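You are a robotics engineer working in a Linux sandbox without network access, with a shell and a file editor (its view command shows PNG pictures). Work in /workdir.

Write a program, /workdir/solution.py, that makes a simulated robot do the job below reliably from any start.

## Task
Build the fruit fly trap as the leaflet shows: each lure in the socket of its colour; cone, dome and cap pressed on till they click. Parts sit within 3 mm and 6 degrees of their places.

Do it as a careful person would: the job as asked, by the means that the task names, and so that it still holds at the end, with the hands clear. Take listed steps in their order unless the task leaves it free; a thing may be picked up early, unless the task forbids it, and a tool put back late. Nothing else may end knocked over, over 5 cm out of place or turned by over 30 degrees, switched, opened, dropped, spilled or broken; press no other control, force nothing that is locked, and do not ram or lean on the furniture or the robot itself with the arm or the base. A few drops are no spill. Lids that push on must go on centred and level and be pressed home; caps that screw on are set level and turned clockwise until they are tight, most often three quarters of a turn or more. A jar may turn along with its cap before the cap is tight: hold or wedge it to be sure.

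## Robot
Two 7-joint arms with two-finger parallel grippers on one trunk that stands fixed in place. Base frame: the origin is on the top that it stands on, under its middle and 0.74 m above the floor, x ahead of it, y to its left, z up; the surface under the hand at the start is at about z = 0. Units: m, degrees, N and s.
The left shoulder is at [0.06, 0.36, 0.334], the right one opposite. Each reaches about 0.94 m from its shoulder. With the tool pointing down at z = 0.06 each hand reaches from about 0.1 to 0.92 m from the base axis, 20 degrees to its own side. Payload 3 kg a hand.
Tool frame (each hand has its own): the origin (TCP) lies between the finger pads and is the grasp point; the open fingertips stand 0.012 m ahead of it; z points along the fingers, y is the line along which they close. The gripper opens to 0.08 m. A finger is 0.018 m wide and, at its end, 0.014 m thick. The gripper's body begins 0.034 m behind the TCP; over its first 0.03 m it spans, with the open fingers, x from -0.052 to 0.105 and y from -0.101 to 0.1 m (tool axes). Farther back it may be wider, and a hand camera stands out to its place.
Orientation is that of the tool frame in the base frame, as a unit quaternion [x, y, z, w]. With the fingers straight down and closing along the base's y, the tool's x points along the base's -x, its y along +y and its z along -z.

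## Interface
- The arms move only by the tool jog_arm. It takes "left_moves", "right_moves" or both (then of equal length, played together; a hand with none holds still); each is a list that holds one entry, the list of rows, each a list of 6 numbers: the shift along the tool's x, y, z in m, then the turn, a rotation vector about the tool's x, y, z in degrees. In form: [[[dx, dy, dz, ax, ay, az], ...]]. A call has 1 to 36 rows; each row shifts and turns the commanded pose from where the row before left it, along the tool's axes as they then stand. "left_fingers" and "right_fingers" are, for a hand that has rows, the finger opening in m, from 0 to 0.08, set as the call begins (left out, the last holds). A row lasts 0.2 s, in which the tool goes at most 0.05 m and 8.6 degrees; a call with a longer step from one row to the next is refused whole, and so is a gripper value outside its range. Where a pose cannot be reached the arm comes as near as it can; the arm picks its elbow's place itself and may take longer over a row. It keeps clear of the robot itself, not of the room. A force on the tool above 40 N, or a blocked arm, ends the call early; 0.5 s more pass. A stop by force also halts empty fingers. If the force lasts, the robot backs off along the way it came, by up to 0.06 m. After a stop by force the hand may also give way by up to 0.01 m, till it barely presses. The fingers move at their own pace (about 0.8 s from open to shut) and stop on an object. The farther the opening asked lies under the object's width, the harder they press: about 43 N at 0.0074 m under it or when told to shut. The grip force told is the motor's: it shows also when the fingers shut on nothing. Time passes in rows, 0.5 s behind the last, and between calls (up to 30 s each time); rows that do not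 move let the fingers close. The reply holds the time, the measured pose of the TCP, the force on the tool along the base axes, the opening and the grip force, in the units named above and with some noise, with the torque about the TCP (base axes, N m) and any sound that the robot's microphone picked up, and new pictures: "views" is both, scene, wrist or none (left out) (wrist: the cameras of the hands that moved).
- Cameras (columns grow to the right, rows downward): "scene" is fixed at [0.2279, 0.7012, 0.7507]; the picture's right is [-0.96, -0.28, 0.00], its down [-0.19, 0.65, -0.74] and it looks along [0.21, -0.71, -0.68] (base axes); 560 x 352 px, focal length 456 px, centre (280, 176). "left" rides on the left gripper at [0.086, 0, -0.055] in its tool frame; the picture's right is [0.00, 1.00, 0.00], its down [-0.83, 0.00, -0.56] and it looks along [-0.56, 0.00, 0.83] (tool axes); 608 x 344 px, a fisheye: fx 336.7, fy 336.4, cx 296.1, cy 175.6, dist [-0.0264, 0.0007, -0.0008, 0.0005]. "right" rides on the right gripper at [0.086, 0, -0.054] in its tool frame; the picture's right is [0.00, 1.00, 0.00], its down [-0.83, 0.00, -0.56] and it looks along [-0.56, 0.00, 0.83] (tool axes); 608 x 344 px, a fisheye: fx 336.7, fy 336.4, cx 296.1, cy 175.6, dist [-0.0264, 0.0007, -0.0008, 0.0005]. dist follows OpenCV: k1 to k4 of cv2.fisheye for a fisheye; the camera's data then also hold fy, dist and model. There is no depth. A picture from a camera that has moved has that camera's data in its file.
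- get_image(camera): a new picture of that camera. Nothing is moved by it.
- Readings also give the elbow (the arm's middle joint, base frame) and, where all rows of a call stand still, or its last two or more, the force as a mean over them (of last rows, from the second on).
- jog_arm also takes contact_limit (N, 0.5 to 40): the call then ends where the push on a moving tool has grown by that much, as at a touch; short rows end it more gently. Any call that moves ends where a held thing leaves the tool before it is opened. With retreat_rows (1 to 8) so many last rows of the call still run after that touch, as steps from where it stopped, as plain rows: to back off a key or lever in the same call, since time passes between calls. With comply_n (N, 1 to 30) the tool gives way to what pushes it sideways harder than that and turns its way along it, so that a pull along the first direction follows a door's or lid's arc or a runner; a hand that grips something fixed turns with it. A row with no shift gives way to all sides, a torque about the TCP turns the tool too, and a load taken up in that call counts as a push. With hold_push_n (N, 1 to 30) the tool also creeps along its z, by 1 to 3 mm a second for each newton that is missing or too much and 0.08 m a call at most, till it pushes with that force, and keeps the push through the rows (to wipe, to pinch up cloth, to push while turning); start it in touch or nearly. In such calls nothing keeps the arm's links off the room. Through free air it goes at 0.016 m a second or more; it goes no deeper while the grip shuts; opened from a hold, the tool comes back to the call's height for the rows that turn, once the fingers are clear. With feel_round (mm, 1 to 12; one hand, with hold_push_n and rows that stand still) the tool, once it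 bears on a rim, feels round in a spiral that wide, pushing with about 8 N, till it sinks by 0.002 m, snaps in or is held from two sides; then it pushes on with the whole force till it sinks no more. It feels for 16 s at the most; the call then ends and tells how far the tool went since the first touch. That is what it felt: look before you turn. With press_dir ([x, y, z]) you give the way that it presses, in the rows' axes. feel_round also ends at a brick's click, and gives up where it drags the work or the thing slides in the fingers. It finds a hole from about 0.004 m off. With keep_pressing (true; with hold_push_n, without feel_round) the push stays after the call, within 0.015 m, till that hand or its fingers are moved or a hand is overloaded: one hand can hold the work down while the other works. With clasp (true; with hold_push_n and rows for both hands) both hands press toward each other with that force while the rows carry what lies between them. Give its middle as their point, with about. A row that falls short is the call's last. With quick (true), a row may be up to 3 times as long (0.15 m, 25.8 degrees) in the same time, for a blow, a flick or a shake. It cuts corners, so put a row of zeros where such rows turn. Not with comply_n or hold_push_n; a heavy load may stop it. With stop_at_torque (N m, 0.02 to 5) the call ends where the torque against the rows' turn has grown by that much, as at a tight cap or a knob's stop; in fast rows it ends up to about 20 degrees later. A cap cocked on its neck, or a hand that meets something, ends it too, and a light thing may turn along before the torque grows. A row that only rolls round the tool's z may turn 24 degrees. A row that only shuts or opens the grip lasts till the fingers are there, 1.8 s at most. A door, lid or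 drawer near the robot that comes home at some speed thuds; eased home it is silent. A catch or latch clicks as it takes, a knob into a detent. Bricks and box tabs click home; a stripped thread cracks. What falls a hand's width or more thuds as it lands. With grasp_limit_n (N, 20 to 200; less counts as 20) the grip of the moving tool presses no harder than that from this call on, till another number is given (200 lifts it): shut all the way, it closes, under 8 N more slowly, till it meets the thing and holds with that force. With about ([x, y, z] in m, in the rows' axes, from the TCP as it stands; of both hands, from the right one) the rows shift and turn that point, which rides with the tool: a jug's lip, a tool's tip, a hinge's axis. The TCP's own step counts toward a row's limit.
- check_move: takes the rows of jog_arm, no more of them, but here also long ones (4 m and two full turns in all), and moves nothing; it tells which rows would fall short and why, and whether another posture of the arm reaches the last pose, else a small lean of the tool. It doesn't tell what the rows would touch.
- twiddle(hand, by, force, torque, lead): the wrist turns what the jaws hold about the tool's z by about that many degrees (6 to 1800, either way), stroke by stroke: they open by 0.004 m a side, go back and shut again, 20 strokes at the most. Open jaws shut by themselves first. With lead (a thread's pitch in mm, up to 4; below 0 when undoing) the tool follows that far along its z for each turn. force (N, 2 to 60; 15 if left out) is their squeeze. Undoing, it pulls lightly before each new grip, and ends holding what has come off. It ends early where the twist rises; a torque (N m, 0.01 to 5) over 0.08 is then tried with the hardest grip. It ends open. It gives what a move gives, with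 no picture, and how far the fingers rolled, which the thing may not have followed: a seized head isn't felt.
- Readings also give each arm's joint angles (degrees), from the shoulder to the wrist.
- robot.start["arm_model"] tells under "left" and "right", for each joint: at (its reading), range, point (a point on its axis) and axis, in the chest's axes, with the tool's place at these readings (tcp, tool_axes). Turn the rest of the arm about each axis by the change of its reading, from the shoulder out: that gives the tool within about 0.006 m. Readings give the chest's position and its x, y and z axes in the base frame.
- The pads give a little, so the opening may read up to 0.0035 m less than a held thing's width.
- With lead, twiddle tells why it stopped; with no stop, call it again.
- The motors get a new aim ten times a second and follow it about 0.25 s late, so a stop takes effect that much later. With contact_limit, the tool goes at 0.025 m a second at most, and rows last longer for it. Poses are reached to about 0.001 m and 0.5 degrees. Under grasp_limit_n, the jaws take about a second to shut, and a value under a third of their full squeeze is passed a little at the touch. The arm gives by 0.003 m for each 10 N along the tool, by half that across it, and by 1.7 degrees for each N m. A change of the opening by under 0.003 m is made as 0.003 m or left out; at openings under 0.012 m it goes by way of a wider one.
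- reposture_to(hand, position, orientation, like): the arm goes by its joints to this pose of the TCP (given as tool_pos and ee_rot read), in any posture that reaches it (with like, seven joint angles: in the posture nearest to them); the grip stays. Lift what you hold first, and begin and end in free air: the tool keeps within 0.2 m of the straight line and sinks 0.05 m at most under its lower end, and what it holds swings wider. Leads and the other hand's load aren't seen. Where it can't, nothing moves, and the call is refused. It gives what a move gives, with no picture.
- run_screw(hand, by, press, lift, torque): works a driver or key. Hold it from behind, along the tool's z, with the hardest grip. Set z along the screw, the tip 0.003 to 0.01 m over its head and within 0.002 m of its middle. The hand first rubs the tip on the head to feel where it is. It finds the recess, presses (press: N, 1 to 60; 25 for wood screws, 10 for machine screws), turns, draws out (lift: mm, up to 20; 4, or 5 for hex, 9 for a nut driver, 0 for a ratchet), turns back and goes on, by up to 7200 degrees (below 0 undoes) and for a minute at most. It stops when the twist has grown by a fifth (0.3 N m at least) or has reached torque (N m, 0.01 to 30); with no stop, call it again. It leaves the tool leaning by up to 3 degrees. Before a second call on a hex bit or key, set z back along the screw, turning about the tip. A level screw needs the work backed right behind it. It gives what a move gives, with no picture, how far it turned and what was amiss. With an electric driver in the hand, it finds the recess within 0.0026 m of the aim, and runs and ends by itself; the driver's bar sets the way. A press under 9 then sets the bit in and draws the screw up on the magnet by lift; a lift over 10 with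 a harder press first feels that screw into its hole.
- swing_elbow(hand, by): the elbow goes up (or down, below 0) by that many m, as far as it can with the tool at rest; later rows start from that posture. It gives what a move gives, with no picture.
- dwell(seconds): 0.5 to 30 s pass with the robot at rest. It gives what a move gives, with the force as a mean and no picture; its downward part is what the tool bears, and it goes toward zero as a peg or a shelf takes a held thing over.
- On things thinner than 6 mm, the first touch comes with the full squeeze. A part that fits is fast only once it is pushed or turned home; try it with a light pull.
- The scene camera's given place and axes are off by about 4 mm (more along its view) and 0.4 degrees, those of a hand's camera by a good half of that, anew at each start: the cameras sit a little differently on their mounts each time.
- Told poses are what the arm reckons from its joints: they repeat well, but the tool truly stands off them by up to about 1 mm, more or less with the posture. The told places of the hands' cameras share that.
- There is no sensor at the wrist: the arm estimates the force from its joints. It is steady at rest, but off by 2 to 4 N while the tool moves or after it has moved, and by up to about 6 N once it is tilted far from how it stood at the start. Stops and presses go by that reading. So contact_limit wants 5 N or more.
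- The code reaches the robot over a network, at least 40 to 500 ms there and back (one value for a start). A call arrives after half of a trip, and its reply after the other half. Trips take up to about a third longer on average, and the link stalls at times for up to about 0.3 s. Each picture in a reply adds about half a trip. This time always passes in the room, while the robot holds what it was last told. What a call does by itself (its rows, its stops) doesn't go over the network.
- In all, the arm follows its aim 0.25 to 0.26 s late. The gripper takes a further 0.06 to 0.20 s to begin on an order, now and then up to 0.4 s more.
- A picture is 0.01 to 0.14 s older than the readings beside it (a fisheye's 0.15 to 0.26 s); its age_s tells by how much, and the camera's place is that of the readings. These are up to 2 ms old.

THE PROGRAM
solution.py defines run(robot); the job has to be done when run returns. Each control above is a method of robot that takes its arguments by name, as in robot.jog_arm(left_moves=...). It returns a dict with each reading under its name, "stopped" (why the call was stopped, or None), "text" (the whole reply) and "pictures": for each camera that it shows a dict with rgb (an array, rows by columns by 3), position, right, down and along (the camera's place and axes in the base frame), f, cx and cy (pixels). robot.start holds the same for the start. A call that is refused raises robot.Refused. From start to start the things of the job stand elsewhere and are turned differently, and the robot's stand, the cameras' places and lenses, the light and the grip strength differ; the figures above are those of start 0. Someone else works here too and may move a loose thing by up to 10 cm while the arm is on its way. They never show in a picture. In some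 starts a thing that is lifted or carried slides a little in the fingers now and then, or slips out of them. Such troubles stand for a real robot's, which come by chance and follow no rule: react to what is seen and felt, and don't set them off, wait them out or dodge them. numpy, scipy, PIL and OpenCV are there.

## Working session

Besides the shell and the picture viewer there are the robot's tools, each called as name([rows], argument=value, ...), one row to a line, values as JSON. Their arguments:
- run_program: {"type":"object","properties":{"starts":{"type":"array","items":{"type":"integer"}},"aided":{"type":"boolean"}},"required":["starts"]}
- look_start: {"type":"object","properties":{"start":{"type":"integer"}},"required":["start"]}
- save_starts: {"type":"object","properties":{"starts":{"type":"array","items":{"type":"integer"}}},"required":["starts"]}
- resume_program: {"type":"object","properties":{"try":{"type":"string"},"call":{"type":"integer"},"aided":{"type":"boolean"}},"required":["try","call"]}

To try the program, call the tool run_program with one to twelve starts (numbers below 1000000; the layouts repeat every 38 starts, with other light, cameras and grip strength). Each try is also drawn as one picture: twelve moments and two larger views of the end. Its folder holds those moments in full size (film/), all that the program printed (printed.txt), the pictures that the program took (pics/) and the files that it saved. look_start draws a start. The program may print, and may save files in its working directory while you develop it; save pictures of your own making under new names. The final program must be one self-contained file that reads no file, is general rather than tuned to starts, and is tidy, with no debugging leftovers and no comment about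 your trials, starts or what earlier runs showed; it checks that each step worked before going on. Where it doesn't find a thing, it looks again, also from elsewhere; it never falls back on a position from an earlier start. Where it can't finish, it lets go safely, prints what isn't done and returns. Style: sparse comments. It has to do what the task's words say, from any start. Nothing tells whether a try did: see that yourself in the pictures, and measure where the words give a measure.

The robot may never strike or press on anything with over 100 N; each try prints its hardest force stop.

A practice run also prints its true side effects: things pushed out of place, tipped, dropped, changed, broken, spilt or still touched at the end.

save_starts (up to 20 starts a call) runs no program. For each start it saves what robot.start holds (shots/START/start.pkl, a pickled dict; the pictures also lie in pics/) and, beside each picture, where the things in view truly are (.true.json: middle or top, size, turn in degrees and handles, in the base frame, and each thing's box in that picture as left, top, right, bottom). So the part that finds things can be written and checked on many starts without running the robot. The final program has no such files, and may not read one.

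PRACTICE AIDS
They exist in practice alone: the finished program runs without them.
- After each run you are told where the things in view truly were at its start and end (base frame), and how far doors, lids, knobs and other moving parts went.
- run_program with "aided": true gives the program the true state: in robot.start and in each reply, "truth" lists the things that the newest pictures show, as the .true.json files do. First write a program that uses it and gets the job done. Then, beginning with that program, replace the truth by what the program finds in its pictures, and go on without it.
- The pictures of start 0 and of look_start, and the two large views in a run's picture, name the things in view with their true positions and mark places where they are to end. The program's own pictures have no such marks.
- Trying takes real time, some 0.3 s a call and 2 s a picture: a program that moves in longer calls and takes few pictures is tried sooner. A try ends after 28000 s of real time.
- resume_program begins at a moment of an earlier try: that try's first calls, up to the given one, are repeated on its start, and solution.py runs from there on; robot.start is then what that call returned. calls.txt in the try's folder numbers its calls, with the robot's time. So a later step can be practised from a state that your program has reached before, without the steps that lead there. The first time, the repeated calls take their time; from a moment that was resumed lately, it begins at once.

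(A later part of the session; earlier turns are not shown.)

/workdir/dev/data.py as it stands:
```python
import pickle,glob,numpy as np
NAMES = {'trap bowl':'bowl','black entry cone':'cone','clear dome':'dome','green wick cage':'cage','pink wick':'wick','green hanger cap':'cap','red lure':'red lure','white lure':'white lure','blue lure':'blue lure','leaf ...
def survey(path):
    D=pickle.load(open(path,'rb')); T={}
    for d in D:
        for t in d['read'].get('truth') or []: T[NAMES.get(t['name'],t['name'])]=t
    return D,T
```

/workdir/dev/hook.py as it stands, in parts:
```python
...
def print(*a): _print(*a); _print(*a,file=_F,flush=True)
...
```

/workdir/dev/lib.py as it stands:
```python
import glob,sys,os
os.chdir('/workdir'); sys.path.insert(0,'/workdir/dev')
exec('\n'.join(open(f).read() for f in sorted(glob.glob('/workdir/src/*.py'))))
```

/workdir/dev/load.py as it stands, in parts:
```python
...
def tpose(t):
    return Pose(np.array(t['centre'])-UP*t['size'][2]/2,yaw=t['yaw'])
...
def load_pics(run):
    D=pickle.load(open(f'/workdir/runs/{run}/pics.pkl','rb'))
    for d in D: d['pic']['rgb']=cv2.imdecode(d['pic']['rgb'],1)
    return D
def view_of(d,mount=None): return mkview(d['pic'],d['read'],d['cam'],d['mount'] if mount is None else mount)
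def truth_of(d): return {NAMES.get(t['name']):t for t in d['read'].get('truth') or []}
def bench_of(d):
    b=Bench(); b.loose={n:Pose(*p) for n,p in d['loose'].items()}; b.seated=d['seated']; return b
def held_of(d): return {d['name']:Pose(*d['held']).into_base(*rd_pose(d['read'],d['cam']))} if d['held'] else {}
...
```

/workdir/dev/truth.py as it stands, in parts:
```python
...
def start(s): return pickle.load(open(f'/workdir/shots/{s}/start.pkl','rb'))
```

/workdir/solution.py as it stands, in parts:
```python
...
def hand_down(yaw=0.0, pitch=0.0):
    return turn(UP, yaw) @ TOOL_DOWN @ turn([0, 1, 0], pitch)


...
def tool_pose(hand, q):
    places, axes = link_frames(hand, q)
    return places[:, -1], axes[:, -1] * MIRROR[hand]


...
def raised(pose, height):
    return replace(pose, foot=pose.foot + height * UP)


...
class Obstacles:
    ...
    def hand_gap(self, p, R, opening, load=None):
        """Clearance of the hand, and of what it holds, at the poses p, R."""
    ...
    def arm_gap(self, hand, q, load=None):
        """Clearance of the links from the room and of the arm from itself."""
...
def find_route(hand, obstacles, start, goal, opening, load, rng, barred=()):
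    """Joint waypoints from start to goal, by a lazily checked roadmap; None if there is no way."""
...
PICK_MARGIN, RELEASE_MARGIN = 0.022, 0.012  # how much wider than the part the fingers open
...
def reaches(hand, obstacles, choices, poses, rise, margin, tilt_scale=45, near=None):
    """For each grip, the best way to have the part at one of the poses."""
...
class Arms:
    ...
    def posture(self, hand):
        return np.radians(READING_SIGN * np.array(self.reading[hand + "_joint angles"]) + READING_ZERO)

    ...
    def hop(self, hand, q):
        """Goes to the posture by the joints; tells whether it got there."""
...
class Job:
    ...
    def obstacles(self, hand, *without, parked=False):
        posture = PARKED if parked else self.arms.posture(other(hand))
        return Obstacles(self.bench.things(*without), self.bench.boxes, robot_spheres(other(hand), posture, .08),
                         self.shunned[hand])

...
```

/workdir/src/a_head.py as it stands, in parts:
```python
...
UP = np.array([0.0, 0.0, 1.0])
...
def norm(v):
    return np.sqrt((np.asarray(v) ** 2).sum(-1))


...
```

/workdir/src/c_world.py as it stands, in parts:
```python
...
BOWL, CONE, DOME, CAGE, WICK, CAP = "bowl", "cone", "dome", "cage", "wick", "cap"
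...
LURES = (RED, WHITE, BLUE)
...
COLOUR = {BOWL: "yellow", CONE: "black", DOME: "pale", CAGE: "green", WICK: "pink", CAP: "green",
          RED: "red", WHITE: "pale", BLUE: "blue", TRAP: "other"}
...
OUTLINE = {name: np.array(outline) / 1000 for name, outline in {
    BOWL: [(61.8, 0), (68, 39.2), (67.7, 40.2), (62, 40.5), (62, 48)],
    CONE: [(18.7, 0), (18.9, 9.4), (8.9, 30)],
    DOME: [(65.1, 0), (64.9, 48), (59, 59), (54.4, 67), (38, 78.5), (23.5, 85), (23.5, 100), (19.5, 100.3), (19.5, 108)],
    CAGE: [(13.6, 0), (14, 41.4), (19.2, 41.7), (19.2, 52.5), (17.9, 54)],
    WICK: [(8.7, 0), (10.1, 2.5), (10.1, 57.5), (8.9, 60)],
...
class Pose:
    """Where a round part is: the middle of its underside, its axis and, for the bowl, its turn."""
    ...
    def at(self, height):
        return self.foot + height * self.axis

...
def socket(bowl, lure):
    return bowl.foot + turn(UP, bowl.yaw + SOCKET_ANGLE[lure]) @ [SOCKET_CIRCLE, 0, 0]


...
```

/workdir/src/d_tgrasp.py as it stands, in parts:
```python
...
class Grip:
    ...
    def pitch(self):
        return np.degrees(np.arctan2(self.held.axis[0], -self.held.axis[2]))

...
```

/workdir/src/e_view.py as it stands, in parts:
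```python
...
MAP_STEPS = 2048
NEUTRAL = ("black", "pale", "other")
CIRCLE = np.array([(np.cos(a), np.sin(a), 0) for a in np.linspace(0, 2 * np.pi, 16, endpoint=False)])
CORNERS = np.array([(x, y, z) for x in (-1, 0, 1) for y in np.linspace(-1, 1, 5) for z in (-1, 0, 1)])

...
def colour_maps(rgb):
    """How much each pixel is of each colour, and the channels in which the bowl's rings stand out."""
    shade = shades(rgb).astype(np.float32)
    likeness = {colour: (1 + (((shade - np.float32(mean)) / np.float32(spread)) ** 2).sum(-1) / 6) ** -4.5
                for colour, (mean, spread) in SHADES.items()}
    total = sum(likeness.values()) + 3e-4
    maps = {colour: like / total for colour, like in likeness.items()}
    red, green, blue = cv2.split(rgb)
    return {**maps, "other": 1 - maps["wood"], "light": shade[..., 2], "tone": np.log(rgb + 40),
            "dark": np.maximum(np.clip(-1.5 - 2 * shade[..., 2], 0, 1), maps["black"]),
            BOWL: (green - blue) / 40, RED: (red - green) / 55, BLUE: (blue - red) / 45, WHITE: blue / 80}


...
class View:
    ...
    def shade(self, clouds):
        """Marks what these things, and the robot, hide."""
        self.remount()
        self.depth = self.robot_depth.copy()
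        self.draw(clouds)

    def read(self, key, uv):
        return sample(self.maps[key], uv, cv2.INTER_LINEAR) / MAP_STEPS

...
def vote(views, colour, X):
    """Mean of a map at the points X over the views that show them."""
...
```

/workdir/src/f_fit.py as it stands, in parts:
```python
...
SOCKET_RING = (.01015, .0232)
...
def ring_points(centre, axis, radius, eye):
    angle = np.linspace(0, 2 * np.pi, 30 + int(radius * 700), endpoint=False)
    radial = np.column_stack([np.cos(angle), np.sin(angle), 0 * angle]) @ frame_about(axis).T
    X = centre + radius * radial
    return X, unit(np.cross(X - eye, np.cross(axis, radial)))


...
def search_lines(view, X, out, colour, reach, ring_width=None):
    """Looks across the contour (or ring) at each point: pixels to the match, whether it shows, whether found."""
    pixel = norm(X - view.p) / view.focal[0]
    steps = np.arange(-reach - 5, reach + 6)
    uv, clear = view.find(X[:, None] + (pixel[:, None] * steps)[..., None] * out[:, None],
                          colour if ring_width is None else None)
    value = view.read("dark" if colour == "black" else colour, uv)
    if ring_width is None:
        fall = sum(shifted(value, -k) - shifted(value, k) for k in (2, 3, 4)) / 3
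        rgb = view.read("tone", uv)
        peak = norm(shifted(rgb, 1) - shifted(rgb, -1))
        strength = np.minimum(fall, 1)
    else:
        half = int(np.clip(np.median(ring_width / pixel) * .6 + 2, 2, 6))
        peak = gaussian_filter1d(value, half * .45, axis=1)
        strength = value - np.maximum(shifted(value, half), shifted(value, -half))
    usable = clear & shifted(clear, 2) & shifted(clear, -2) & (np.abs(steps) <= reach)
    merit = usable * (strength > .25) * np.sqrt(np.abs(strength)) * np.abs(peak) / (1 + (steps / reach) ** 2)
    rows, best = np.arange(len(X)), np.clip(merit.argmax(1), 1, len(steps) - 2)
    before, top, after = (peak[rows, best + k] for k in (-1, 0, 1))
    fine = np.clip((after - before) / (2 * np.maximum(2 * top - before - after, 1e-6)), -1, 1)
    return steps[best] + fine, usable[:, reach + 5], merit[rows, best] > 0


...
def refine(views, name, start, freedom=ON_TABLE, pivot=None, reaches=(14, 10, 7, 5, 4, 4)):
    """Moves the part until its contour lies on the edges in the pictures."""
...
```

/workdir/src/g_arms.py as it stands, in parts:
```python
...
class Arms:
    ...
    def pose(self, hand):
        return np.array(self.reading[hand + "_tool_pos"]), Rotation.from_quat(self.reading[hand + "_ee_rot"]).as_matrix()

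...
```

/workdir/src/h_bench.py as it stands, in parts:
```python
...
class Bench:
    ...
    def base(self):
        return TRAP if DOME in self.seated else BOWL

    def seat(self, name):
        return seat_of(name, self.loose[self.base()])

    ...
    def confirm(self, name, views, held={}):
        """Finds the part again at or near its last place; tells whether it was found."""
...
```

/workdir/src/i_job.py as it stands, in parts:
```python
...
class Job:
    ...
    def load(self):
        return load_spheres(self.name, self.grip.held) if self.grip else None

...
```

```bash
cd /workdir && python - <<'EOF'
s=open('src/e_view.py').read()
s=s.replace('''            "dark": np.maximum(np.clip(-1.5 - 2 * shade[..., 2], 0, 1), maps["black"]),
''','''            "dark": np.maximum(np.clip(-1.5 - 2 * shade[..., 2], 0, 1), maps["black"]),
            "reddish": maps["red"] + maps["pink"],
''').replace('''NEUTRAL = ("black", "pale", "other")
''','''NEUTRAL = ("black", "pale", "other")
IN_SHADOW = {"black": "dark", "red": "reddish"}  # wider colours, for following a contour
''')
open('src/e_view.py','w').write(s)
s=open('src/f_fit.py').read()
s=s.replace('view.read("dark" if colour == "black" else colour, uv)','view.read(IN_SHADOW.get(colour, colour), uv)')
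open('src/f_fit.py','w').write(s)
EOF
python dev/t10.py red | cut -c1-190
cat > dev/t11.py <<'EOF'
exec(open('/workdir/dev/load.py').read())
def mm(v): return '['+' '.join('%5.1f'%x for x in np.array(v)*1000)+']'
def ringfit(v,bowl,n):
    c=socket(bowl,n)+SOCKET_RING[1]*UP; d=np.zeros(3)
    for reach in (6,4,4):
        X,out=ring_points(c+d,UP,SOCKET_RING[0],v.p); off,sh,hit=search_lines(v,X,out,n,reach,.003); w=(sh&hit)/(1+(off/1.5)**2)
        J=out[:,:2]*(v.focal[0]/norm(X-v.p))[:,None]*w[:,None]
        d[:2]+=np.linalg.solve(J.T@J+np.eye(2)/.003**2,J.T@(off*w))
    return d,(sh&hit).mean(),np.abs(off[sh&hit]).mean() if (sh&hit).any() else 9
for f in sorted(glob.glob('runs/01[1-9]*/pics.pkl'))+['runs/009_start7/pics.pkl']:
    D=load_pics(f.split('/')[1])
    for i,d in enumerate(D):
        n=d['name']
        if d['tag']=='aim' and n in LURES and D[i-1]['tag']=='pick':
            v=view_of(d); b=bench_of(d); last=b.loose[BOWL]; b.shade([v],BOWL,held_of(d)); fit=refine([v],BOWL,last); T=truth_of(d)
            dd,fr,res=ringfit(v,fit.pose,n); ts=socket(tpose(T[BOWL]),n)
            print(f.split('/')[1],n[:4],'pitch %3.0f'%Grip(Pose(*d['held']),0).pitch(),'last',mm((socket(last,n)-ts)[:2]),'fit %.2f'%fit.score,mm((socket(fit.pose,n)-ts)[:2]),'ring',mm((socket(fit.pose,n)+dd-ts)[:2]),'d',mm(dd[:2]),'%.2f %.2f'%(fr,res))
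        if d['tag']=='insert' and not d['held'] and n in(*LURES,CAGE,WICK,CAP,CONE):
            v=view_of(d); b=bench_of(d); b.confirm(b.base(),[v]); pose=b.seat(n); b.shade([v],n)
            ring=(pose.at(OUTLINE[n][-1,1])+.75*OUTLINE[n][-1,0]*CIRCLE)[None]
            fit=refine([v],n,pose,np.diag([.0007,.0007,.005,0,0,0]),reaches=(10,7,5,4))
            print('        seated',n,'vote %.2f'%vote([v],IN_SHADOW.get(COLOUR[n],COLOUR[n]),ring).mean(),'fit %.2f'%fit.score,mm(fit.pose.foot-pose.foot))
EOF
python dev/t11.py
```

```text
011_start0 red lure pitch -36 pre [ -0.8   0.2   0.0] grasp 0.78 [ -1.6   0.4  -0.0] tilt 1/1.1 [ 36.5  -0.2  52.6]
     z0.092 tilt 1 asis [ -1.0  -0.4  -0.2] | 0.77 e[ -1.8  -1.0  -0.1] d[  1.2   0.9   0.1]  1.0 | 0.80 e[ -0.8  -1.4   1.1] d[ -0.9   0.9   1.3] -0.8
     z0.032 tilt 1 asis [ -1.3  -0.1  -0.6] | 0.57 e[ -1.9  -0.4  -0.5] d[  1.0   0.2   0.1]  0.9 | 0.66 e[ -2.8  -0.3   1.1] d[  2.8   0.4   1.7]  2.5
011_start22 red lure pitch 0 pre [ -1.4   1.0   0.0] grasp 0.75 [ -1.4   1.0  -0.0] tilt 1/0.8 [  0.2  -0.3  60.3]
     z0.092 tilt 1 asis [ -1.3  -1.3   0.1] | 0.78 e[ -1.9  -0.8   0.0] d[ -0.1   0.8  -0.1]  0.0 | 0.81 e[ -1.9  -0.6  -0.1] d[  0.0   0.9  -0.2] -0.0
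     z0.033 tilt 1 asis [ -1.8  -1.6  -0.2] | 0.57 e[ -2.6  -1.2  -0.2] d[ -0.6   0.9   0.0] -0.5 | 0.73 e[ -3.0  -1.1  -0.2] d[ -0.9   1.5   0.1] -0.9
011_start24 red lure pitch 1 pre [  0.0   1.1   0.0] grasp 0.75 [ -0.1   0.6  -0.0] tilt 1/0.3 [ -0.9   0.0  60.2]
     z0.092 tilt 1 asis [ -0.0   1.1  -0.1] | 0.67 e[  0.4   1.0  -0.1] d[  0.6  -0.2   0.0]  0.4 | 0.71 e[  0.4   0.9   0.8] d[  0.6  -0.3   0.9]  0.5
     z0.034 tilt 1 asis [  0.4   0.9  -0.4] | 0.67 e[  0.5   0.6  -0.4] d[  0.0  -0.5   0.0]  0.0 | 0.69 e[  0.5   0.4  -0.3] d[  0.0  -0.7   0.1]  0.0
011_start6 red lure pitch -36 pre [ -1.2   0.8   0.0] grasp 0.64 [ -2.3   1.0  -0.0] tilt 0/0.3 [ 36.0   0.8  51.2]
     z0.092 tilt 0 asis [ -2.2  -1.8  -0.3] | 0.63 e[ -1.4  -1.2  -0.4] d[ -2.0  -0.1  -0.1] -1.8 | 0.74 e[ -1.9  -1.3  -1.4] d[ -1.2  -0.1  -1.1] -1.0
     z0.033 tilt 0 asis [ -1.2  -2.3  -0.4] | 0.58 e[ -1.0  -1.6  -0.5] d[ -0.9  -0.3  -0.0] -0.8 | 0.64 e[ -1.3  -1.5  -1.6] d[ -0.5  -0.9  -1.2] -0.5
     z0.092 tilt 2 asis [ -1.3   3.5   2.3] | 0.65 e[ -1.6   3.5   2.3] d[ -0.0   0.2  -0.0] -0.0 | 0.86 e[ -1.6   2.8  -1.5] d[ -1.4   0.3  -3.8] -1.3
011_start8 red lure pitch -1 pre [  0.2  -0.8   0.0] grasp 0.79 [ -1.0  -1.1  -0.0] tilt 1/0.8 [ -0.1   0.3  59.8]
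     z0.092 tilt 1 asis [ -1.6  -1.0   0.7] | 0.74 e[ -1.3  -0.8   0.6] d[ -0.5  -0.3  -0.1] -0.4 | 0.82 e[ -1.7  -0.7  -0.2] d[  0.2  -0.4  -0.9]  0.1
     z0.033 tilt 1 asis [ -1.5  -1.7   0.8] | 0.65 e[ -0.9  -1.5   0.7] d[ -1.0  -0.2  -0.1] -0.7 | 0.67 e[ -1.0  -1.3   0.4] d[ -1.0  -0.6  -0.4] -0.9
009_start7 red lure pitch 0 pre [ -0.0   0.6   0.0] grasp 0.73 [ -0.1  -0.5  -0.0] tilt 1/0.8 [ -0.8  -0.4  60.8]
     z0.092 tilt 1 asis [ -0.1   0.4  -0.1] | 0.72 e[ -0.2   0.5  -0.2] d[ -0.2   0.0  -0.1] -0.2 | 0.78 e[ -0.1   0.3  -0.9] d[  0.2  -0.0  -0.8]  0.0
     z0.033 tilt 1 asis [ -0.3   0.3  -0.2] | 0.69 e[ -0.4   0.8  -0.3] d[ -0.7  -0.0  -0.1] -0.4 | 0.70 e[ -0.5   0.6  -0.6] d[ -0.5  -0.2  -0.4] -0.4
        seated cone vote 0.51 fit 0.76 [ -0.2  -0.3   0.7]
011_start0 red  pitch -36 last [ -0.8  -1.7] fit 0.82 [ -1.3  -2.2] ring [ -1.4  -1.6] d [ -0.1   0.6] 0.38 0.33
        seated red lure vote 0.76 fit 0.58 [  0.0  -0.0   0.3]
011_start0 whit pitch  -0 last [ -0.4  -1.3] fit 0.87 [ -0.2  -0.4] ring [ -0.0  -0.3] d [  0.2   0.1] 0.81 0.46
        seated white lure vote 0.62 fit 0.75 [  0.0   0.7   1.4]
011_start0 blue pitch   0 last [ -0.2  -1.2] fit 0.84 [ -0.8  -1.7] ring [ -1.3  -1.6] d [ -0.5   0.1] 0.78 0.50
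        seated blue lure vote 0.77 fit 0.51 [  0.2  -0.2   1.8]
        seated cone vote 0.73 fit 0.71 [  0.0  -0.2   0.9]
        seated cone vote 0.72 fit 0.72 [  0.1  -0.1  -0.1]
011_start22 red  pitch  -0 last [ -0.8   0.3] fit 0.90 [ -1.2  -1.0] ring [ -1.1  -0.5] d [  0.1   0.4] 0.76 0.49
        seated red lure vote 0.77 fit 0.48 [ -0.4   0.2   0.6]
011_start22 whit pitch -24 last [ -1.4  -0.8] fit 0.80 [ -0.1  -0.7] ring [ -0.2  -0.7] d [ -0.1   0.0] 0.57 0.46
        seated white lure vote 0.00 fit 0.21 [  0.1   0.1   0.0]
011_start22 blue pitch -36 last [  0.7  -0.9] fit 0.80 [  1.4  -1.2] ring [  1.4  -1.2] d [  0.0   0.0] 0.22 0.13
        seated blue lure vote 0.64 fit 0.58 [ -0.3  -0.6  -0.5]
        seated cage vote 0.71 fit 0.51 [ -0.1   0.2  -0.3]
        seated wick vote 0.76 fit 0.66 [  0.3  -0.1   1.6]
        seated cap vote 0.77 fit 0.90 [ -0.5  -0.2  -1.1]
        seated cone vote 0.72 fit 0.73 [ -0.0   0.4  -0.2]
011_start24 red  pitch   0 last [ -0.5   0.8] fit 0.88 [  0.0   1.0] ring [  0.1   0.8] d [  0.0  -0.2] 0.86 0.21
        seated red lure vote 0.77 fit 0.59 [  0.3  -0.3   0.2]
011_start24 whit pitch  -0 last [ -0.4   0.4] fit 0.88 [  0.1   0.4] ring [  0.1   0.3] d [ -0.1  -0.1] 0.84 0.44
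        seated white lure vote 0.75 fit 0.78 [  0.3  -0.7   2.2]
011_start24 blue pitch -12 last [ -0.6   0.2] fit 0.85 [  0.2   0.3] ring [  0.2   0.1] d [  0.1  -0.2] 0.78 0.39
        seated blue lure vote 0.77 fit 0.66 [ -0.2   0.5   0.8]
        seated cage vote 0.77 fit 0.57 [ -0.4   0.4  -0.2]
        seated wick vote 0.76 fit 0.63 [ -0.1  -0.7  -0.4]
        seated cap vote 0.77 fit 0.91 [ -0.6  -0.4  -1.0]
        seated cone vote 0.71 fit 0.68 [  0.6  -0.2  -1.6]
011_start6 red  pitch -36 last [ -0.1  -0.3] fit 0.80 [ -0.4   1.2] ring [ -0.1   0.0] d [  0.4  -1.2] 0.27 0.52
        seated cone vote 0.70 fit 0.68 [  0.2  -0.0   1.1]
011_start8 red  pitch  -0 last [  0.4   0.3] fit 0.85 [  0.3  -1.2] ring [  0.6  -0.9] d [  0.4   0.3] 0.84 0.64
        seated red lure vote 0.77 fit 0.57 [  0.3   0.3   0.1]
011_start8 whit pitch -12 last [ -0.6  -0.2] fit 0.86 [  0.5   0.1] ring [  0.4   0.2] d [ -0.1   0.1] 0.76 0.34
        seated white lure vote 0.76 fit 0.65 [  0.2   0.4   0.8]
011_start8 blue pitch   0 last [  0.0  -0.6] fit 0.84 [ -0.5   0.3] ring [ -0.6   0.1] d [ -0.1  -0.1] 0.92 0.43
        seated blue lure vote 0.77 fit 0.53 [ -0.4   0.5  -0.4]
        seated cage vote 0.77 fit 0.91 [ -0.8  -0.1   0.2]
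        seated wick vote 0.76 fit 0.66 [  0.4   0.1   0.2]
        seated cap vote 0.77 fit 0.92 [ -0.4   0.2  -0.7]
        seated cone vote 0.72 fit 0.73 [ -0.2  -0.3  -0.2]
009_start7 red  pitch  -0 last [  0.2   0.7] fit 0.87 [  0.0   0.8] ring [ -0.1   1.2] d [ -0.1   0.3] 0.84 0.20
        seated red lure vote 0.77 fit 0.59 [ -0.3   0.2  -0.2]
009_start7 whit pitch   0 last [ -0.7   1.4] fit 0.87 [  0.2   0.5] ring [  0.0   0.5] d [ -0.1  -0.0] 0.92 0.51
        seated white lure vote 0.76 fit 0.71 [ -0.6  -0.1   0.9]
009_start7 blue pitch   0 last [  0.5   0.1] fit 0.85 [  0.6   0.4] ring [  0.9   0.3] d [  0.3  -0.1] 0.86 0.64
        seated blue lure vote 0.77 fit 0.47 [ -0.3   0.1   1.0]
        seated cage vote 0.77 fit 0.58 [  0.5   0.2   0.2]
        seated wick vote 0.76 fit 0.71 [  0.1   0.5   2.3]
        seated cap vote 0.77 fit 0.93 [ -0.5   0.1  -2.0]
```

```bash
cd /workdir && cat > dev/exp7.py <<'EOF'


def run(robot):
    job=Job(robot); arms=job.arms; h=job.hand='left'; job.bench.boxes=[]
    N={'trap bowl':'bowl','clear dome':'dome','green hanger cap':'cap','red lure':'red lure'}
    for t in robot.start['truth']:
        if t['name'] in N: job.bench.loose[N[t['name']]]=Pose(np.array(t['centre'])*[1,1,0],yaw=t['yaw'])
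    job.bench.loose[BOWL]=Pose(np.array([.361,.201,0]),yaw=-63)
    job.name=CONE; job.grip=Grip(Pose(np.array([.0029,.0006,.0155]),hand_down(0,-12).T@UP),.0367)
    ob=job.obstacles(h)
    way,=reaches(h,ob,[job.grip],[raised(job.bench.seat(CONE),.004)],.046,RELEASE_MARGIN,near=arms.posture(h))
    print('start',np.degrees(arms.posture(h)).round(),'goal',np.degrees(way.above).round())
    route=find_route(h,ob,arms.posture(h),way.above,.0367,job.load(),job.rng)
    for g in route:
        a=arms.posture(h); print('edge to',np.degrees(g).round())
        for s in np.linspace(0,1,9)[1:]:
            q=a+(g-a)*s; ok=arms.hop(h,q); p,R=tool_pose(h,q)
            print(' ',ok,np.degrees(q).round(),np.degrees(arms.posture(h)-q).round(),p[0].round(3),'gaps %.3f %.3f'%(ob.hand_gap(p,R,.0367)[0],ob.arm_gap(h,q[None])[0]),arms.reading['time'])
EOF
cat src/*.py dev/exp7.py > solution.py
```

```text
(no output)
```

resume_program(try="011_start1", call=44, aided=true)

```text
start 1: the program ran to its end; ended at 137 s after 16 calls; force stops 0; side effects: trap nozzle is still touched; picture: runs/015_start1/film.png
truly, at the start (base frame, m): trap bowl middle [0.361, 0.201, 0.024], turned -63.0 degrees; red lure middle [0.168, 0.317, 0.032], turned -38.0 degrees; white lure middle [0.167, 0.611, 0.032], turned 163.0 degrees; blue lure middle [0.434, 0.476, 0.032], turned 9.0 degrees; green wick cage middle [0.305, -0.157, 0.027], turned -112.0 degrees; pink wick middle [0.431, -0.019, 0.03], turned 86.0 degrees; black entry cone middle [0.225, 0.322, 0.015], turned -131.0 degrees; clear dome middle [0.169, -0.023, 0.054], turned -124.0 degrees; green hanger cap middle [0.349, 0.372, 0.028], turned -129.0 degrees; leaflet middle [0.647, 0.444, 0.133],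 turned -84.0 degrees
truly, at the end (base frame, m): trap bowl middle [0.361, 0.201, 0.024], turned -63.0 degrees; red lure middle [0.168, 0.317, 0.032], turned -38.0 degrees; white lure middle [0.167, 0.611, 0.032], turned 163.0 degrees; blue lure middle [0.434, 0.476, 0.032], turned 9.0 degrees; green wick cage middle [0.305, -0.157, 0.027], turned -112.0 degrees; pink wick middle [0.431, -0.019, 0.03], turned 86.0 degrees; black entry cone middle [0.362, 0.201, 0.099], turned -116.0 degrees; clear dome middle [0.169, -0.023, 0.054], turned -124.0 degrees; green hanger cap middle [0.349, 0.372, 0.028], turned -129.0 degrees; leaflet middle [0.647, 0.444, 0.133], turned -84.0 degrees
start [  60.    5.  -38. -166. -132.  205.  137.] goal [  -1.   -1.   28. -160.   17.  150.   27.]
edge to [  48.    0.  -34. -165. -122.  204.  132.]
  True [  58.    4.  -37. -165. -131.  205.  136.] [ 1. -0. -1. -0.  0. -0. -0.] [0.184 0.187 0.109] gaps 0.052 0.033 111.9
  True [  57.    4.  -37. -165. -129.  205.  136.] [ 1. -0. -1. -0.  0. -0.  0.] [0.192 0.184 0.112] gaps 0.056 0.033 113.0
  True [  55.    3.  -36. -165. -128.  205.  135.] [ 2.  0. -2.  0. -1.  0.  1.] [0.199 0.181 0.114] gaps 0.062 0.033 114.1
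  True [  54.    3.  -36. -165. -127.  205.  134.] [ 3.  0. -3.  0.  0.  0. -0.] [0.206 0.178 0.117] gaps 0.067 0.033 115.3
  True [  52.    2.  -35. -165. -126.  204.  134.] [ 3.  0. -4. -0.  1.  0. -2.] [0.214 0.176 0.12 ] gaps 0.072 0.033 116.4
  True [  51.    1.  -35. -165. -125.  204.  133.] [ 4.  0. -5. -0.  1.  0. -1.] [0.222 0.174 0.123] gaps 0.076 0.034 117.5
  True [  50.    1.  -34. -165. -124.  204.  133.] [ 5.  0. -5. -0.  1.  0. -1.] [0.23  0.172 0.127] gaps 0.079 0.034 118.8
  True [  48.    0.  -34. -165. -122.  204.  132.] [ 6. -0. -6. -0. -0. -0.  0.] [0.238 0.171 0.13 ] gaps 0.077 0.035 120.1
edge to [  -1.   -1.   28. -160.   17.  150.   27.]
  True [  47.   -0.  -31. -164. -105.  197.  119.] [ 7. -0. -7. -0.  0. -0.  0.] [0.289 0.149 0.128] gaps 0.060 0.035 121.6
  True [  40.   -0.  -23. -164.  -88.  190.  106.] [ 14.   0. -14.   1.  -3.  -0.   2.] [0.336 0.143 0.128] gaps 0.062 0.050 123.1
  True [  34.   -0.  -15. -163.  -70.  184.   93.] [ 21.  -0. -21.  -0.   1.  -0.  -1.] [0.374 0.151 0.126] gaps 0.064 0.052 124.8
  True [  27.   -0.   -6. -163.  -53.  177.   79.] [ 28.   0. -28.   0.  -2.  -0.   2.] [0.399 0.168 0.123] gaps 0.064 0.057 126.8
  True [  20.   -0.    2. -162.  -36.  170.   66.] [ 36.  -0. -36.   0.  -1.  -0.   1.] [0.409 0.187 0.118] gaps 0.057 0.063 128.9
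  True [  13.   -1.   11. -162.  -18.  163.   53.] [ 44.   0. -44.   0.  -2.   0.   1.] [0.403 0.202 0.111] gaps 0.050 0.070 131.2
  True [   6.   -1.   19. -161.   -1.  157.   40.] [ 52.  -0. -52.  -0.  -2.  -0.   1.] [0.386 0.208 0.104] gaps 0.046 0.077 133.7
  True [  -1.   -1.   28. -160.   17.  150.   27.] [ 8.  0. -8. -0. -0.  0.  0.] [0.361 0.202 0.1  ] gaps 0.043 0.077 136.4
```

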